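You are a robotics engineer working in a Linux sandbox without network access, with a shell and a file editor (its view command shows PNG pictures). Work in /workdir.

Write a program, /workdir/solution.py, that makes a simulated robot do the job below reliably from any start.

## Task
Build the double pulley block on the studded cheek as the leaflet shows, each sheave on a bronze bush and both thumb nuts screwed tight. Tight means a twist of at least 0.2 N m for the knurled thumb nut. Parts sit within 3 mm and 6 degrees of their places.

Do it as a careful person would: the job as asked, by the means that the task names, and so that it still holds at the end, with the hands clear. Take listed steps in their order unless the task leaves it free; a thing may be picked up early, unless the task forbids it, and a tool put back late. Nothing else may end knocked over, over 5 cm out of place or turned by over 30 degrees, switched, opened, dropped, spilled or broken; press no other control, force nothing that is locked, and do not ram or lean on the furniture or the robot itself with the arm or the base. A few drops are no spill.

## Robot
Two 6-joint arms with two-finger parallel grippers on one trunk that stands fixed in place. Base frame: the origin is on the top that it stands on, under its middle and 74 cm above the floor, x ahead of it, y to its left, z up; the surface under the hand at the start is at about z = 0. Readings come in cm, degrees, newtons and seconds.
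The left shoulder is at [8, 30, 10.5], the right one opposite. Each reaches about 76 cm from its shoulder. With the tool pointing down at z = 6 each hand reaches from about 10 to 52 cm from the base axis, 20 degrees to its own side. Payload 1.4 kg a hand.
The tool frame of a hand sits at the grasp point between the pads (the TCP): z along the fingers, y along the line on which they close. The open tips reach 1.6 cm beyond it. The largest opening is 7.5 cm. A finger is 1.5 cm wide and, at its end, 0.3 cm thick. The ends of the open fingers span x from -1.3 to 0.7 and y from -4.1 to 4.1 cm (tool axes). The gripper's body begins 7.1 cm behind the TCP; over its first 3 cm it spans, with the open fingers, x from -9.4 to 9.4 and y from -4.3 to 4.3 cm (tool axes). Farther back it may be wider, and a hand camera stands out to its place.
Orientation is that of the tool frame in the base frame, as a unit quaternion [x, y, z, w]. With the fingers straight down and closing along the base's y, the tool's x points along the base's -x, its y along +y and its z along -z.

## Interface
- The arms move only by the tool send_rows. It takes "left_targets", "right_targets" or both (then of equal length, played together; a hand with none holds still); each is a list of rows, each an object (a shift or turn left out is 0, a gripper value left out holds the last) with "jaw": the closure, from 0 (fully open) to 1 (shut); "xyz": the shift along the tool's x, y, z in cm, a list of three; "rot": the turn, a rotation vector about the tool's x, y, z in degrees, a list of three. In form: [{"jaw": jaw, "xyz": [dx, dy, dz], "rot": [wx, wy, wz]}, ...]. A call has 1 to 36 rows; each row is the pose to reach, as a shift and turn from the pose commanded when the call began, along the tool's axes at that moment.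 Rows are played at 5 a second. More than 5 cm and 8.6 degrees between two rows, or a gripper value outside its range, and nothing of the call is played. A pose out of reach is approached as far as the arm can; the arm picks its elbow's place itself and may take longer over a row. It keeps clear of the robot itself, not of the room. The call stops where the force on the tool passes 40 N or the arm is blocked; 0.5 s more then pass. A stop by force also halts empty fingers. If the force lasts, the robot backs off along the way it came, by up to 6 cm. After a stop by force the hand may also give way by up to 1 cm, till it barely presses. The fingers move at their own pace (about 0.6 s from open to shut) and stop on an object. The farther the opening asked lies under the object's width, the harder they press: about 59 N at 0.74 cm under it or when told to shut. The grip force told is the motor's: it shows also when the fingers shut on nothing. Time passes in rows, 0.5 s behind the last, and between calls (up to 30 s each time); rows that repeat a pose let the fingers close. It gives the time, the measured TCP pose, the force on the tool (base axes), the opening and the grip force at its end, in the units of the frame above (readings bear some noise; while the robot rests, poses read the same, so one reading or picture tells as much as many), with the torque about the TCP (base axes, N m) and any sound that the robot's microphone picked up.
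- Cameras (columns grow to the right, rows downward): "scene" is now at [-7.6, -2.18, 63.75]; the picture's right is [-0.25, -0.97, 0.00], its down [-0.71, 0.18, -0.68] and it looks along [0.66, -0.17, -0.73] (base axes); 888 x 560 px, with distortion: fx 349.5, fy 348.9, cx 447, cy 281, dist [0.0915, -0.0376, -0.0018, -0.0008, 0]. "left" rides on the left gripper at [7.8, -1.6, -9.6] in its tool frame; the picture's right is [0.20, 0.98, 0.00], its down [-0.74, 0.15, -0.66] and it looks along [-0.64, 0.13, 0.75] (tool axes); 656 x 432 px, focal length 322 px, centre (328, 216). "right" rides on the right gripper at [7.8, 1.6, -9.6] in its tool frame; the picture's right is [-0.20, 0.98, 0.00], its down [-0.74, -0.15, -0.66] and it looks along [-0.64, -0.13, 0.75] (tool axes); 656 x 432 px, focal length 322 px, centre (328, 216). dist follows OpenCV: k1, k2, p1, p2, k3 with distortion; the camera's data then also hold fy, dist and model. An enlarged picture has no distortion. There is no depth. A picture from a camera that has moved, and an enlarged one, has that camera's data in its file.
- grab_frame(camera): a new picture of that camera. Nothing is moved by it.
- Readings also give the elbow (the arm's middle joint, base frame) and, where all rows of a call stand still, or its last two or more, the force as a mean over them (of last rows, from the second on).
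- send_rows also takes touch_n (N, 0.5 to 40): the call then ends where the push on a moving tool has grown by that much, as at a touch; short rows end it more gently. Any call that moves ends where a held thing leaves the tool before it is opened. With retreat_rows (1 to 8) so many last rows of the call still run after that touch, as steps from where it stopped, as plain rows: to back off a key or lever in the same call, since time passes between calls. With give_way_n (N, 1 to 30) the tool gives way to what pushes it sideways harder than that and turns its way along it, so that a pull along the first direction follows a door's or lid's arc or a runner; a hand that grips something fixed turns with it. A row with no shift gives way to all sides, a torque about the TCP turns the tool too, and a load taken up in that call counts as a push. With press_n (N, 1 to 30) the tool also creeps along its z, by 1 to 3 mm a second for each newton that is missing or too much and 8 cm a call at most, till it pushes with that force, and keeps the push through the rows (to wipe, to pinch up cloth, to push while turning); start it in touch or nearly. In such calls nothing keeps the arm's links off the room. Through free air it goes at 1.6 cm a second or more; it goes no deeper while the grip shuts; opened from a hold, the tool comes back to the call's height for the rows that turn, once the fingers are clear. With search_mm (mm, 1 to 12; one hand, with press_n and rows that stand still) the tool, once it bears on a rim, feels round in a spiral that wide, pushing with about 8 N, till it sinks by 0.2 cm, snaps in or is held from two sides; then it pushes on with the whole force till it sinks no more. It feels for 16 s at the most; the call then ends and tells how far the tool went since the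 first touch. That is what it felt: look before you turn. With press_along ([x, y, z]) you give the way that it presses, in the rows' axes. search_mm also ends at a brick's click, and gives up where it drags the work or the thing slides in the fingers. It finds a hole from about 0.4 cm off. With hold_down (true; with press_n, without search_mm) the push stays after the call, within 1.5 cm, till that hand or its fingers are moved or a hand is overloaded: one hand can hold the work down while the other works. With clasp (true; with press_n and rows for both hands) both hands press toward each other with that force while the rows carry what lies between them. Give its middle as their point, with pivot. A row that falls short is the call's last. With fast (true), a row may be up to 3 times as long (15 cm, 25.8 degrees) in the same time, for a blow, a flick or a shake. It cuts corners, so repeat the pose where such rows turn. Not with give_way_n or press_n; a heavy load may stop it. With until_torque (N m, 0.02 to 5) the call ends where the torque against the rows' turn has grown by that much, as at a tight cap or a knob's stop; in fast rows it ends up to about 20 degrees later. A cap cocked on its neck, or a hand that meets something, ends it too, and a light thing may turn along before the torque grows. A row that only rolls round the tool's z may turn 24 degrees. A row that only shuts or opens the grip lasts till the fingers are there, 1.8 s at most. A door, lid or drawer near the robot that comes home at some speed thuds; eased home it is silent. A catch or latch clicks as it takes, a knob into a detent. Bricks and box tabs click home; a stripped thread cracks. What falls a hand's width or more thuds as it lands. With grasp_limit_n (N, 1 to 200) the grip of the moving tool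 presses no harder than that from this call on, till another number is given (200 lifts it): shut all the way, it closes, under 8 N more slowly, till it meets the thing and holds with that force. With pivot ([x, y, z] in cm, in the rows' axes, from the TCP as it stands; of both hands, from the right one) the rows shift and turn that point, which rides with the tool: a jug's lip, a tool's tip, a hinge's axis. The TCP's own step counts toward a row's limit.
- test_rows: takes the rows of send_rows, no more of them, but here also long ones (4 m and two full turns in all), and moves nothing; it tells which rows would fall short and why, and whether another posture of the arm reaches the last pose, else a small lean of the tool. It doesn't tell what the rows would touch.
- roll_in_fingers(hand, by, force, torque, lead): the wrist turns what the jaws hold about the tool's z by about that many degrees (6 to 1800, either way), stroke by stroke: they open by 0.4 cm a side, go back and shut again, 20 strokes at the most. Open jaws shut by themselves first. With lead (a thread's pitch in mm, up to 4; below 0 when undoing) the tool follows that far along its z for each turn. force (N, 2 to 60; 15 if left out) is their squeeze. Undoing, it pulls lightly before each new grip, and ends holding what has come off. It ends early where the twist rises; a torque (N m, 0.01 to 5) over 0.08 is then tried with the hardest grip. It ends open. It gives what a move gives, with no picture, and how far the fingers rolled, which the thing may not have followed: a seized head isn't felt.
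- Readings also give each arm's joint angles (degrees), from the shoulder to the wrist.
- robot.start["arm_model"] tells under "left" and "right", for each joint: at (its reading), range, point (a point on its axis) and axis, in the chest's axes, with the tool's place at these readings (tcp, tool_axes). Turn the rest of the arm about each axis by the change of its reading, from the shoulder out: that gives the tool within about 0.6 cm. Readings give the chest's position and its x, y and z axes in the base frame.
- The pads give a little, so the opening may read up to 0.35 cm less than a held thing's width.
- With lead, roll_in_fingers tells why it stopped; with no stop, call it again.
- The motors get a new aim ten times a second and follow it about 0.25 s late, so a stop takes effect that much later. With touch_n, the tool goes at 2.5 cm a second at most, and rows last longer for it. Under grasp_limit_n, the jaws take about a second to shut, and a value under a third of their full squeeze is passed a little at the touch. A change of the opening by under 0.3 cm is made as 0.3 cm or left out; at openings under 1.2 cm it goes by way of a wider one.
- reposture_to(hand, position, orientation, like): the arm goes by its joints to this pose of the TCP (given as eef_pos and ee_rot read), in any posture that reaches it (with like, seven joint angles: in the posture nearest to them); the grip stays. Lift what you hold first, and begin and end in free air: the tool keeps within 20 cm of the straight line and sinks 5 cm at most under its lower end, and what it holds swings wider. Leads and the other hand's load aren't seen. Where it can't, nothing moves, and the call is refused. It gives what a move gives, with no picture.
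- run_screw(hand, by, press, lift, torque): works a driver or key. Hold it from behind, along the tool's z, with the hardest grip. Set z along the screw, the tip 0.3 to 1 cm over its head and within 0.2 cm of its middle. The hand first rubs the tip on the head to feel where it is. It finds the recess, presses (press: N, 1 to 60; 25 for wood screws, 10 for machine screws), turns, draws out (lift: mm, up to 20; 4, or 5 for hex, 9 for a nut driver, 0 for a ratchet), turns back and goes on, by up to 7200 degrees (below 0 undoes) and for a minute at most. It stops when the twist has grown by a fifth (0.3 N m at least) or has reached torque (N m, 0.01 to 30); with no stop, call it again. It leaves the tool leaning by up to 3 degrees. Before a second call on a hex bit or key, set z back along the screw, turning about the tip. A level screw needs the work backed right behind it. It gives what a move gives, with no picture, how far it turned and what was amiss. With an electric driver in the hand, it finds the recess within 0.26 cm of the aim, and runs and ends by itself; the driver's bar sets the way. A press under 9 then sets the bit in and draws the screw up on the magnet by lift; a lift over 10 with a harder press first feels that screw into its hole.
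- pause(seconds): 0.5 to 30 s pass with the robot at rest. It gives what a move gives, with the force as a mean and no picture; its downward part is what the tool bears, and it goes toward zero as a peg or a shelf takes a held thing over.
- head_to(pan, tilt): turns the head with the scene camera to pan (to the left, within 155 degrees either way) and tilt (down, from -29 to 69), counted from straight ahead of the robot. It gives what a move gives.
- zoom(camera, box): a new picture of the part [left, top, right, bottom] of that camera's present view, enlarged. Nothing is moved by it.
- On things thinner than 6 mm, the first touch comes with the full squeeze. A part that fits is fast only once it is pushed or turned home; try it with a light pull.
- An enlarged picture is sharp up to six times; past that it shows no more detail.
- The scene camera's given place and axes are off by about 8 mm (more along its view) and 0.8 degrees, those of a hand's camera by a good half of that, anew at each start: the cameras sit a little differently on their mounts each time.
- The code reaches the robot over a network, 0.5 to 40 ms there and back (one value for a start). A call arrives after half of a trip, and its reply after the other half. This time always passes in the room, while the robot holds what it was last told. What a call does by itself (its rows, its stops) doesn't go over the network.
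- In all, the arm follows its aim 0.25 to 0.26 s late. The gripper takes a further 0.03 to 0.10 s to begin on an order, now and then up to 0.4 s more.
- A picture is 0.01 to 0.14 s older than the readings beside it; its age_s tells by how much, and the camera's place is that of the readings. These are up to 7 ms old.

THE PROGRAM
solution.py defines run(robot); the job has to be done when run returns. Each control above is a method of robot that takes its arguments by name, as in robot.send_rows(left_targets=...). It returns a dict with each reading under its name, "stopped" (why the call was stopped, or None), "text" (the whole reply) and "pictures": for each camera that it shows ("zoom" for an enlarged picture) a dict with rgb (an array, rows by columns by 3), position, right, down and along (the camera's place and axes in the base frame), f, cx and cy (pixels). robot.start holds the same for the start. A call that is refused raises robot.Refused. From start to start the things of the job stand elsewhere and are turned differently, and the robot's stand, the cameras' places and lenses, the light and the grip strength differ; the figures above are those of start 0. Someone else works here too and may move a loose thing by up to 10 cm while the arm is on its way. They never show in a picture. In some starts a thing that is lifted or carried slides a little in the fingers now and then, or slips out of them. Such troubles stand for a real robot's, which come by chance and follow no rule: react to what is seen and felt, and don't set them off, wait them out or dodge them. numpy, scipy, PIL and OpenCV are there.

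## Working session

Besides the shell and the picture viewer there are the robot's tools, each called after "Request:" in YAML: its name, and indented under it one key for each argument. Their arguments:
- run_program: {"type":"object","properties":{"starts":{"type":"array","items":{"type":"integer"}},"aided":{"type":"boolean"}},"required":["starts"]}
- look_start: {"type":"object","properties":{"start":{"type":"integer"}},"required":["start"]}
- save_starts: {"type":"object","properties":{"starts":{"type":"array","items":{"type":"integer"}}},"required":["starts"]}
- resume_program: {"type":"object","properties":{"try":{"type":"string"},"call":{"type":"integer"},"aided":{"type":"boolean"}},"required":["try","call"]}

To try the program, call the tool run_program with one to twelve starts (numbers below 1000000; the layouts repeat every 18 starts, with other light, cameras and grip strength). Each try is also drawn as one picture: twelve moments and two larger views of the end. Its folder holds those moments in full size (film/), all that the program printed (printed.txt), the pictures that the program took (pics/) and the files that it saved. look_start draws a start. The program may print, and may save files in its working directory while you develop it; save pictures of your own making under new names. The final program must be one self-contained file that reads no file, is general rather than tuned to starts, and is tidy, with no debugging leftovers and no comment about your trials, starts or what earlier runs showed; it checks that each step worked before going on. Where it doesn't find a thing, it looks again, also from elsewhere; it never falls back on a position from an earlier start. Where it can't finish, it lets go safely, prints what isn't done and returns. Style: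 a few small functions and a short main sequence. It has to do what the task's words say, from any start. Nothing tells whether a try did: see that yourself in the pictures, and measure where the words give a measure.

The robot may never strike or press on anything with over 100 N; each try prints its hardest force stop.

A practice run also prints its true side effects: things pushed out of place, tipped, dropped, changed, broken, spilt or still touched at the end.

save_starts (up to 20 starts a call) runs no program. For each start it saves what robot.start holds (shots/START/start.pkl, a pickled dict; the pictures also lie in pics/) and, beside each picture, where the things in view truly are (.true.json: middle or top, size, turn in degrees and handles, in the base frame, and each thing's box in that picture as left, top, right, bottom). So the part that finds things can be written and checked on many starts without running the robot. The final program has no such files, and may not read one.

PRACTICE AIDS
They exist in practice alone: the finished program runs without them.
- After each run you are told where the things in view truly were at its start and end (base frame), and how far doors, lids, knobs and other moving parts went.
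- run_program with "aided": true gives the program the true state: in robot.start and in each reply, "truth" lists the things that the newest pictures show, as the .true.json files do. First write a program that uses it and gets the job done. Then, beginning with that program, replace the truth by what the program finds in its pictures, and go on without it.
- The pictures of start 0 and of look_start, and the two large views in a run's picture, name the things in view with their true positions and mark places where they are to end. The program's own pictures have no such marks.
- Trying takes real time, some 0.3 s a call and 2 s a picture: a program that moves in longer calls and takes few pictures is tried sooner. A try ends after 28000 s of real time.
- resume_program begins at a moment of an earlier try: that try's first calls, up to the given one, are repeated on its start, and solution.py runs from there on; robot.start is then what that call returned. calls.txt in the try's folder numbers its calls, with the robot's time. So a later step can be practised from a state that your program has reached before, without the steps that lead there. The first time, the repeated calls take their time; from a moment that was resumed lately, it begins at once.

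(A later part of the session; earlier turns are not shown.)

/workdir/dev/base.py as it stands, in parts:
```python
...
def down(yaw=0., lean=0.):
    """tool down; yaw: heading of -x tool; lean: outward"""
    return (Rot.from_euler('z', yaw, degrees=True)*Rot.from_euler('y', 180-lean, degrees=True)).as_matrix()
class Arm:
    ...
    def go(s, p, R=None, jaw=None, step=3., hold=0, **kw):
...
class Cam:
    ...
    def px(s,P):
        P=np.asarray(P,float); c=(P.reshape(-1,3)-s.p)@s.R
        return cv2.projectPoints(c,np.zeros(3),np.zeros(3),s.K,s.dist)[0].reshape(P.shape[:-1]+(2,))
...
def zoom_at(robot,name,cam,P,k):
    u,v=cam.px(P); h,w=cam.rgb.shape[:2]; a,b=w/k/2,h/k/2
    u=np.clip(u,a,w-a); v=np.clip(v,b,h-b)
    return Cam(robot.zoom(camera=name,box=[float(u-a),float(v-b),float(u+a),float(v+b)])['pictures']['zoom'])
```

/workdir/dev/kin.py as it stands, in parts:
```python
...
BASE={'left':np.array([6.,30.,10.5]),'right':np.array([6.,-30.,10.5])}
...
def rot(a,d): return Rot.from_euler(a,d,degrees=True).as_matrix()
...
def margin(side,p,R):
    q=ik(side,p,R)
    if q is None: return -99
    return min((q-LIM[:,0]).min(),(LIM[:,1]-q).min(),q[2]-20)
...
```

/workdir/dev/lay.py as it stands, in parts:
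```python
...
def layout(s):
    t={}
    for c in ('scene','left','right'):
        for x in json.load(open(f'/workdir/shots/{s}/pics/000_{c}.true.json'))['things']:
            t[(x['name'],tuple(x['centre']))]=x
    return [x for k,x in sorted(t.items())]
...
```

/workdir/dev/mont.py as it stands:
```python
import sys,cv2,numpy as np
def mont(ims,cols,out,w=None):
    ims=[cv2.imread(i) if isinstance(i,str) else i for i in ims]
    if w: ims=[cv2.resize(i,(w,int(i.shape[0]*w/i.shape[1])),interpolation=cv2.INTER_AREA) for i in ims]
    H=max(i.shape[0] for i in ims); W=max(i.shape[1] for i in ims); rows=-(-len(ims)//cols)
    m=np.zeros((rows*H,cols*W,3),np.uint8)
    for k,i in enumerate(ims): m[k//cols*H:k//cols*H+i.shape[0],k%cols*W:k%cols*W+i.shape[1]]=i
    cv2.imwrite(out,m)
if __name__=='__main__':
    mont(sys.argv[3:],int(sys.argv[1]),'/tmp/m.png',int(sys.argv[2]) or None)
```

View /tmp/m.png

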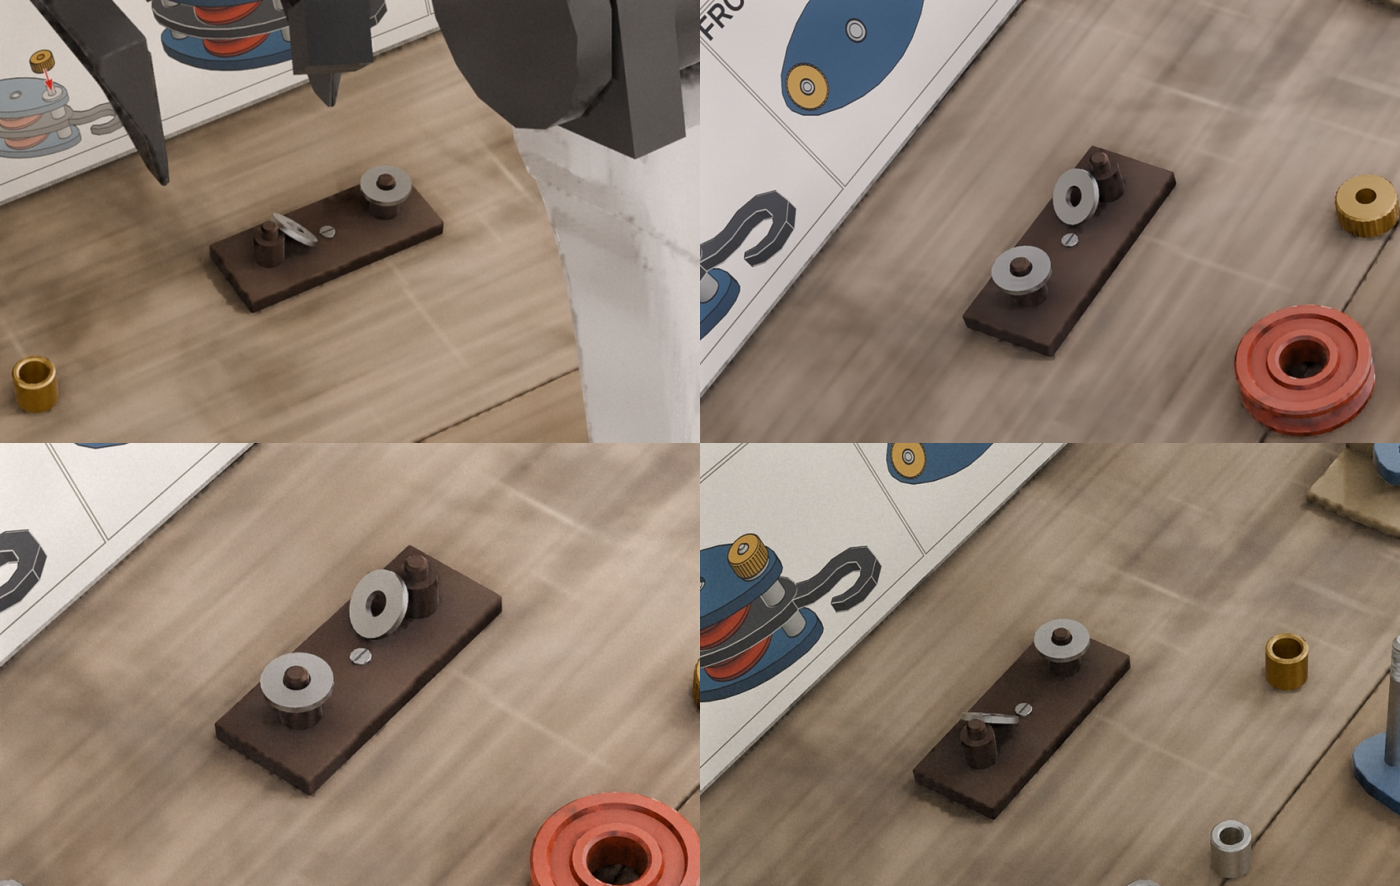

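```bash
cd /workdir; cat > solution.py <<'E'
import sys; sys.path.insert(0,'/workdir/dev')
from base import *
import kin
def run(robot):
    rng=np.random.default_rng(1)
    log=[]
    for side,sg in (('right',1),('left',-1)):
        a=Arm(robot,side); home=a.cp.copy()
        n=0
        while n<(40 if sg>0 else 25):
            p=np.array([rng.uniform(20,40),-sg*rng.uniform(-4,18),rng.uniform(12,20)])
            d=p[:2]-kin.BASE[side][:2]; az=np.degrees(np.arctan2(d[1],d[0]))
            R=kin.rot('z',az)@kin.rot('y',-rng.uniform(-10,20))@kin.rot('x',rng.uniform(-10,10))@kin.rot('z',rng.uniform(-70,70))@kin.rot('y',180)
            if kin.margin(side,p,R)<3: continue
            n+=1
            r=a.go(p,R)
            if r['stopped']: print(r['text'])
            g=robot.grab_frame(camera=side)
            log.append(dict(side=side,p=a.p,R=a.R,q=a.q,cp=a.cp,cR=a.cR,f=a.f,cam={k:v for k,v in g['pictures'][side].items() if k!='rgb'},truth=g.get('truth'),n=len(log)))
        a.go(home+[0,0,5],down(0,10))
    print(g.keys(), g.get('truth')[:2])
    pickle.dump(log,open('log.pkl','wb'))
E
```

```text
(no output)
```

Request:
run_program:
  starts: [0,18]
  aided: true

```text
start 0: the program ran to its end; ended at 149 s after 132 calls; force stops 0; side effects: none; picture: runs/005_start0/film.png
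truly, at the start (base frame, cm): studded cheek middle [29.1, -0.1, 3.9], turned 178.0 degrees; hook plate middle [31.5, -37.9, 2.2], turned -90.0 degrees; top cheek middle [40.7, -35.3, 2.2], turned -90.0 degrees; bronze bush middle [19.9, -7.0, 0.9], turned 19.0 degrees; rope sheave middle [38.5, -13.8, 0.8], turned -9.0 degrees; steel spacer middle [51.5, -24.3, 0.9], turned -141.0 degrees; steel spacer middle [25.6, 9.7, 0.9], turned 48.0 degrees; bronze bush middle [51.7, 5.1, 0.9], turned 147.0 degrees; rope sheave middle [42.2, 29.6, 0.8], turned -131.0 degrees; steel spacer middle [42.1, 3.0, 0.9], turned -108.0 degrees; steel spacer middle [36.2, -7.0, 0.9], turned 90.0 degrees; thick washer middle [46.5, -7.0, 2.3], turned -90.0 degrees; thick washer middle [47.1, -10.9, 0.9], turned -89.0 degrees; knurled thumb nut middle [20.9, -14.1, 0.6], turned -69.0 degrees; knurled thumb nut middle [42.5, -23.1, 0.6], turned 21.0 degrees; pulley leaflet middle [65.8, -8.9, 13.3], turned -90.0 degrees
truly, at the end (base frame, cm): studded cheek middle [29.1, -0.1, 3.9], turned 178.0 degrees; hook plate middle [31.5, -37.9, 2.2], turned -90.0 degrees; top cheek middle [40.7, -35.3, 2.2], turned -90.0 degrees; bronze bush middle [19.9, -7.0, 0.9], turned 19.0 degrees; rope sheave middle [38.5, -13.8, 0.8], turned -9.0 degrees; steel spacer middle [51.5, -24.3, 0.9], turned -141.0 degrees; steel spacer middle [25.6, 9.7, 0.9], turned 48.0 degrees; bronze bush middle [51.7, 5.1, 0.9], turned 147.0 degrees; rope sheave middle [42.2, 29.6, 0.8], turned -131.0 degrees; steel spacer middle [42.1, 3.0, 0.9], turned -108.0 degrees; steel spacer middle [36.2, -7.0, 0.9], turned 90.0 degrees; thick washer middle [46.5, -7.0, 2.3], turned -90.0 degrees; thick washer middle [47.1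, -10.9, 0.9], turned -89.0 degrees; knurled thumb nut middle [20.9, -14.1, 0.6], turned -69.0 degrees; knurled thumb nut middle [42.5, -23.1, 0.6], turned 21.0 degrees; pulley leaflet middle [65.8, -8.9, 13.3], turned -90.0 degrees
dict_keys(['stopped', 'text', 'taken', 'truth', 'pictures']) [{'name': 'studded cheek', 'centre': [29.1, -0.1, 3.9], 'size': [12.8, 5.9, 7.7], 'yaw': 178.0, 'tilt': 0, 'foot_top_z': [0.0, 7.7]}, {'name': 'hook plate', 'centre': [31.5, -37.9, 2.2], 'size': [19.7, 5.9, 0.8], 'yaw': -90.0, 'tilt': 0, 'foot_top_z': [1.8, 2.6]}]

start 18: the program ran to its end; ended at 146 s after 132 calls; force stops 0; side effects: none; picture: runs/005_start18/film.png
truly, at the start (base frame, cm): studded cheek middle [29.1, -0.1, 3.9], turned 178.0 degrees; hook plate middle [31.5, -37.9, 2.2], turned -90.0 degrees; top cheek middle [40.7, -35.3, 2.2], turned -90.0 degrees; bronze bush middle [19.9, -7.0, 0.9], turned 19.0 degrees; rope sheave middle [38.5, -13.8, 0.8], turned -9.0 degrees; steel spacer middle [51.5, -24.3, 0.9], turned -141.0 degrees; steel spacer middle [25.6, 9.7, 0.9], turned 48.0 degrees; bronze bush middle [51.7, 5.1, 0.9], turned 147.0 degrees; rope sheave middle [42.2, 29.6, 0.8], turned -131.0 degrees; steel spacer middle [42.1, 3.0, 0.9], turned -108.0 degrees; steel spacer middle [36.2, -7.0, 0.9], turned 90.0 degrees; thick washer middle [46.5, -7.0, 2.3], turned -90.0 degrees; thick washer middle [47.1, -10.9, 0.9], turned -89.0 degrees; knurled thumb nut middle [20.9, -14.1, 0.6], turned -69.0 degrees; knurled thumb nut middle [42.5, -23.1, 0.6], turned 21.0 degrees; pulley leaflet middle [65.8, -8.9, 13.3], turned -90.0 degrees
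truly, at the end (base frame, cm): studded cheek middle [29.1, -0.1, 3.9], turned 178.0 degrees; hook plate middle [31.5, -37.9, 2.2], turned -90.0 degrees; top cheek middle [40.7, -35.3, 2.2], turned -90.0 degrees; bronze bush middle [19.9, -7.0, 0.9], turned 19.0 degrees; rope sheave middle [38.5, -13.8, 0.8], turned -9.0 degrees; steel spacer middle [51.5, -24.3, 0.9], turned -141.0 degrees; steel spacer middle [25.6, 9.7, 0.9], turned 48.0 degrees; bronze bush middle [51.7, 5.1, 0.9], turned 147.0 degrees; rope sheave middle [42.2, 29.6, 0.8], turned -131.0 degrees; steel spacer middle [42.1, 3.0, 0.9], turned -108.0 degrees; steel spacer middle [36.2, -7.0, 0.9], turned 90.0 degrees; thick washer middle [46.5, -7.0, 2.3], turned -90.0 degrees; thick washer middle [47.1, -10.9, 0.9], turned -89.0 degrees; knurled thumb nut middle [20.9, -14.1, 0.6], turned -69.0 degrees; knurled thumb nut middle [42.5, -23.1, 0.6], turned 21.0 degrees; pulley leaflet middle [65.8, -8.9, 13.3], turned -90.0 degrees
dict_keys(['stopped', 'text', 'taken', 'truth', 'pictures']) [{'name': 'studded cheek', 'centre': [29.1, -0.1, 3.9], 'size': [12.8, 5.9, 7.7], 'yaw': 178.0, 'tilt': 0, 'foot_top_z': [0.0, 7.7]}, {'name': 'hook plate', 'centre': [31.5, -37.9, 2.2], 'size': [19.7, 5.9, 0.8], 'yaw': -90.0, 'tilt': 0, 'foot_top_z': [1.8, 2.6]}]
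```

```bash
cd /workdir; ls runs/005_start0/pics | head -12; ls -la --time-style=full-iso runs/005_start0/pics/002_right.png runs/005_start0/log.pkl runs/005_start18/pics/002_right.png runs/005_start18/log.pkl; python3 dev/mont.py 3 0 runs/005_start0/pics/0{02,04,06}_right.png runs/005_start18/pics/0{02,04,06}_right.png
```

```text
000_left.json
000_left.png
000_right.json
000_right.png
000_scene.json
000_scene.png
002_right.json
002_right.png
004_right.json
004_right.png
007_right.json
007_right.png
-rw-r--r-- 1 agent agent 202590 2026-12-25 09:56:32.161877733 +0000 runs/005_start0/log.pkl
-rw-r--r-- 1 agent agent 402981 1970-01-01 00:00:00.000000000 +0000 runs/005_start0/pics/002_right.png
-rw-r--r-- 1 agent agent 202590 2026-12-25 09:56:33.041877733 +0000 runs/005_start18/log.pkl
-rw-r--r-- 1 agent agent 452306 1970-01-01 00:00:00.000000000 +0000 runs/005_start18/pics/002_right.png[ WARN:0@0.076] global loadsave.cpp:275 findDecoder imread_('runs/005_start0/pics/006_right.png'): can't open/read file: check file path/integrity
[ WARN:0@0.113] global loadsave.cpp:275 findDecoder imread_('runs/005_start18/pics/006_right.png'): can't open/read file: check file path/integrity
Traceback (most recent call last):
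  File "/workdir/dev/mont.py", line 10, in <module>
    mont(sys.argv[3:],int(sys.argv[1]),'/tmp/m.png',int(sys.argv[2]) or None)
    ~~~~^^^^^^^^^^^^^^^^^^^^^^^^^^^^^^^^^^^^^^^^^^^^^^^^^^^^^^^^^^^^^^^^^^^^^
  File "/workdir/dev/mont.py", line 5, in mont
    H=max(i.shape[0] for i in ims); W=max(i.shape[1] for i in ims); rows=-(-len(ims)//cols)
  File "/workdir/dev/mont.py", line 5, in <genexpr>
    H=max(i.shape[0] for i in ims); W=max(i.shape[1] for i in ims); rows=-(-len(ims)//cols)
          ^^^^^^^
AttributeError: 'NoneType' object has no attribute 'shape'
```

View /tmp/m.png

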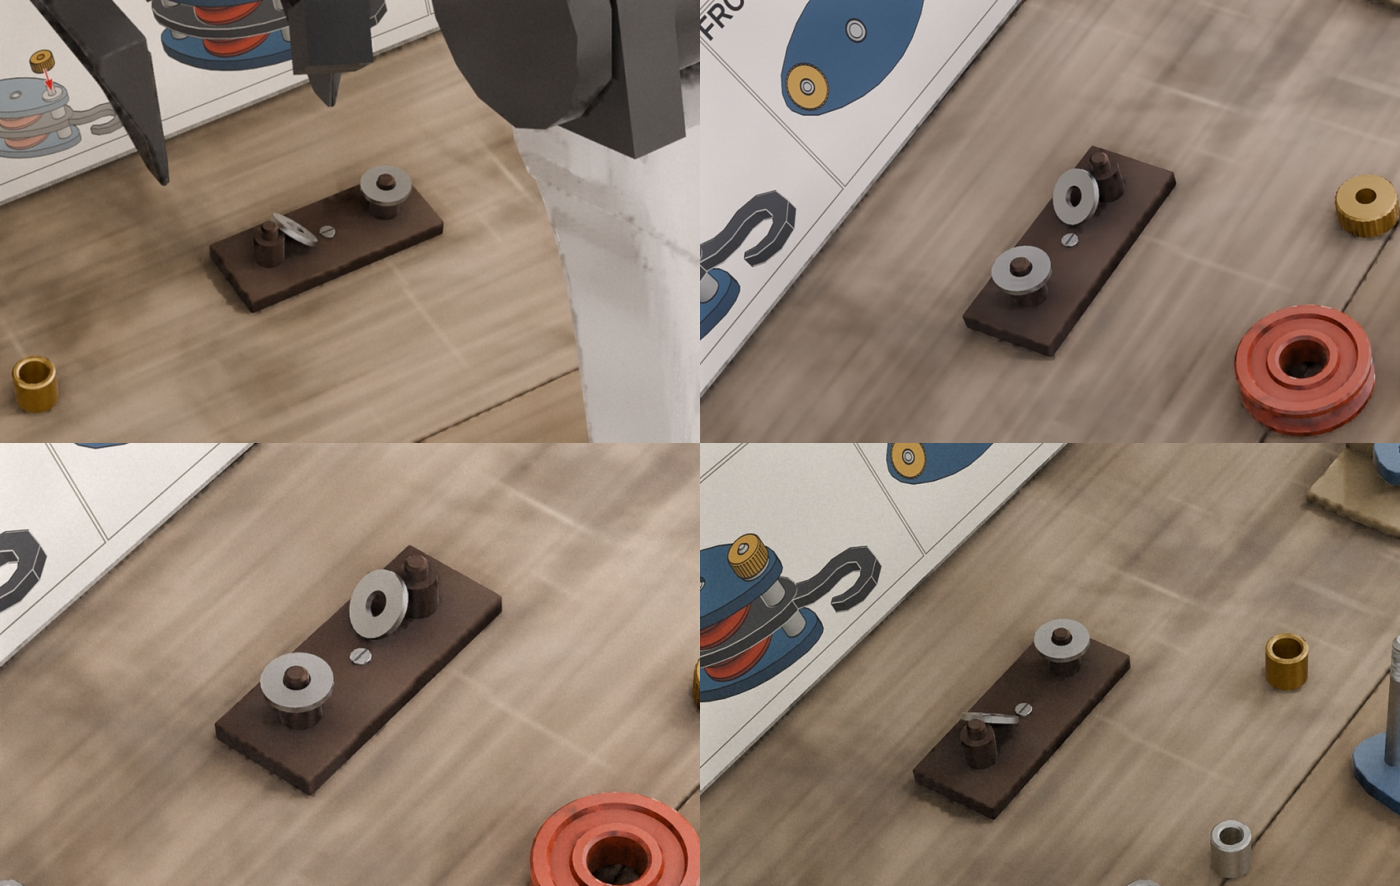

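```bash
cd /workdir; ls runs/005_start0/pics | wc -l; ls runs/005_start0/pics/*.png | sed 's/.*\///' | tr '\n' ' '; cat > dev/ov.py <<'E'
import sys; sys.path.insert(0,'/workdir/dev')
from base import *
from mont import mont
from lay import layout
import json,glob
L=layout(0); ims=[]
for run in('005_start0','005_start18'):
    for f in sorted(glob.glob(f'runs/{run}/pics/*_right.png'))[1:4]:
        d=json.load(open(f[:-3]+'json')); im=cv2.imread(f); c=Cam(d)
        for t in L:
            if 'leaf' in t['name']: continue
            P=np.array(t['centre'][:2]+[t['foot_top_z'][1]])
            if (P-c.p)@c.R[:,2]<1: continue
            u=c.px(P); cv2.drawMarker(im,tuple(np.clip(u,-999,999).astype(int).tolist()),(0,255,0),0,10,1)
        ims.append(im)
mont(ims,3,'/tmp/m.png',560)
E
python3 dev/ov.py
```

```text
136
000_left.png 000_right.png 000_scene.png 002_right.png 004_right.png 007_right.png 009_right.png 011_right.png 014_right.png 016_right.png 018_right.png 020_right.png 023_right.png 025_right.png 027_right.png 030_right.png 032_right.png 034_right.png 037_right.png 039_right.png 041_right.png 044_right.png 046_right.png 049_right.png 051_right.png 053_right.png 056_right.png 058_right.png 060_right.png 062_right.png 065_right.png 067_right.png 070_right.png 072_right.png 074_right.png 076_right.png 079_right.png 081_right.png 083_right.png 086_right.png 088_right.png 090_right.png 093_right.png 097_left.png 099_left.png 101_left.png 104_left.png 106_left.png 108_left.png 110_left.png 113_left.png 115_left.png 118_left.png 120_left.png 123_left.png 125_left.png 127_left.png 130_left.png 132_left.png 134_left.png 137_left.png 139_left.png 142_left.png 144_left.png 146_left.png 148_left.png 151_left.png 153_left.png 
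```

View /tmp/m.png

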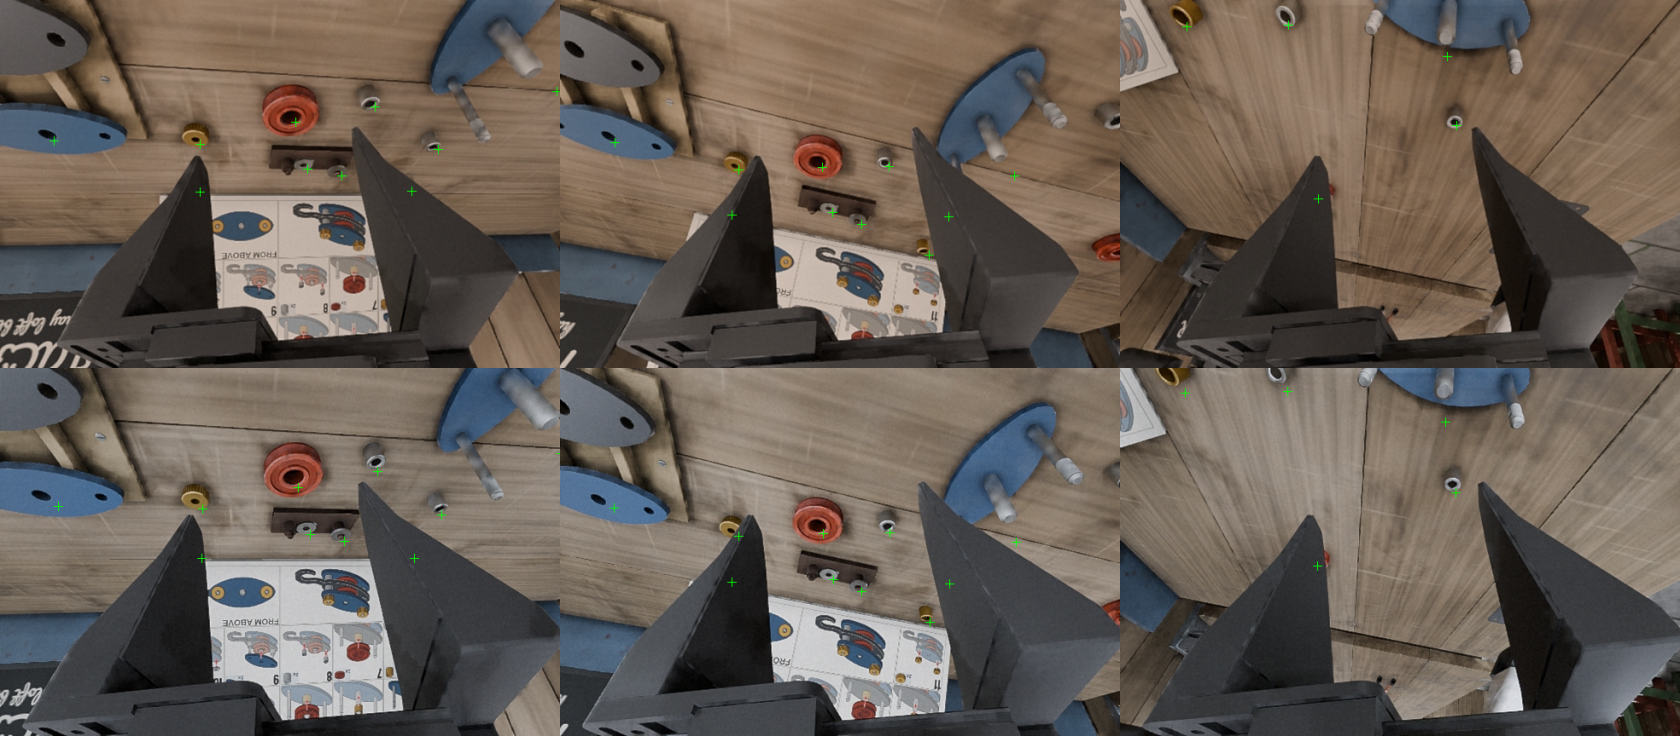

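```bash
cd /workdir; cat > solution.py <<'E'
import sys; sys.path.insert(0,'/workdir/dev')
from base import *
import kin
def run(robot):
    T=robot.start['truth']
    def get(n,i=0): 
        t=[t for t in T if n in t['name']][i]; return np.array(t['centre'][:2]+[t['foot_top_z'][1]])
    a=Arm(robot,'right'); side='right'
    def look(P,h,k,yaw=None,lean=0,fw=0):
        d=P[:2]-kin.BASE[side][:2]; az=np.degrees(np.arctan2(d[1],d[0])) if yaw is None else yaw
        R=down(az,lean); p=P+[0,0,h]+fw*np.array([np.cos(np.radians(az)),np.sin(np.radians(az)),0])
        a.go([a.cp[0],a.cp[1],13]); a.go([p[0],p[1],13],R); r=a.go(p,R)
        c=Cam(robot.grab_frame(camera=side)['pictures'][side])
        return c
    for n,i,h,k in (('bush',0,2.5,4),('nut',0,2.5,4),('sheave',0,2.5,2.),('spacer',3,2.5,4),('washer',1,3,3),('top cheek',0,3,1.3),('hook',0,3,1.3)):
        P=get(n,i); c=look(P,h,k); zoom_at(robot,side,c,P-[0,0,.5],k)
    P=get('studded')
    c=look(P,2.5,1,yaw=90,fw=3); zoom_at(robot,side,c,P-[0,0,4],1.5)
    for dx in(-4.8,0,4.8): zoom_at(robot,side,c,P+[dx,0,-1.5],4)
    c=look(P,2.,1,yaw=90,fw=-3,lean=30); zoom_at(robot,side,c,P-[0,0,4],1.5)
    for dx in(-4.8,0,4.8): zoom_at(robot,side,c,P+[dx,0,-1.5],5)
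    a.go(a.cp+[0,0,5],jaw=1,hold=5);c=Cam(robot.grab_frame(camera=side)['pictures'][side]); print(a.open)
    zoom_at(robot,side,c,a.p,3)
E
```

```text
(no output)
```

Request:
run_program:
  starts: [0]
  aided: true

```text
start 0: the program ran to its end; ended at 39 s after 54 calls; force stops 0; side effects: none; picture: runs/006_start0/film.png
truly, at the start (base frame, cm): studded cheek middle [29.1, -0.1, 3.9], turned 178.0 degrees; hook plate middle [31.5, -37.9, 2.2], turned -90.0 degrees; top cheek middle [40.7, -35.3, 2.2], turned -90.0 degrees; bronze bush middle [19.9, -7.0, 0.9], turned 19.0 degrees; rope sheave middle [38.5, -13.8, 0.8], turned -9.0 degrees; steel spacer middle [51.5, -24.3, 0.9], turned -141.0 degrees; steel spacer middle [25.6, 9.7, 0.9], turned 48.0 degrees; bronze bush middle [51.7, 5.1, 0.9], turned 147.0 degrees; rope sheave middle [42.2, 29.6, 0.8], turned -131.0 degrees; steel spacer middle [42.1, 3.0, 0.9], turned -108.0 degrees; steel spacer middle [36.2, -7.0, 0.9], turned 90.0 degrees; thick washer middle [46.5, -7.0, 2.3], turned -90.0 degrees; thick washer middle [47.1, -10.9, 0.9], turned -89.0 degrees; knurled thumb nut middle [20.9, -14.1, 0.6], turned -69.0 degrees; knurled thumb nut middle [42.5, -23.1, 0.6], turned 21.0 degrees; pulley leaflet middle [65.8, -8.9, 13.3], turned -90.0 degrees
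truly, at the end (base frame, cm): studded cheek middle [29.1, -0.1, 3.9], turned 178.0 degrees; hook plate middle [31.5, -37.9, 2.2], turned -90.0 degrees; bronze bush middle [19.9, -7.0, 0.9], turned 19.0 degrees; steel spacer middle [25.6, 9.7, 0.9], turned 48.0 degrees; bronze bush middle [51.7, 5.1, 0.9], turned 147.0 degrees; rope sheave middle [42.2, 29.6, 0.8], turned -131.0 degrees; steel spacer middle [42.1, 3.0, 0.9], turned -108.0 degrees; knurled thumb nut middle [20.9, -14.1, 0.6], turned -69.0 degrees
0.0
```

```bash
cd /workdir; ls runs/006_start0/pics/*.png | sed 's/.*\///' | tr '\n' ' '; python3 dev/mont.py 3 0 $(ls runs/006_start0/pics/*zoom.png | head -9); cp /tmp/m.png /tmp/m1.png;  python3 dev/mont.py 3 0 $(ls runs/006_start0/pics/*zoom.png | tail -n +10)
```

```text
000_left.png 000_right.png 000_scene.png 004_right.png 005_zoom.png 010_right.png 011_zoom.png 016_right.png 017_zoom.png 021_right.png 022_zoom.png 027_right.png 028_zoom.png 033_right.png 034_zoom.png 038_right.png 039_zoom.png 045_right.png 046_zoom.png 047_zoom.png 048_zoom.png 049_zoom.png 053_right.png 054_zoom.png 055_zoom.png 056_zoom.png 057_zoom.png 060_right.png 061_zoom.png 
```

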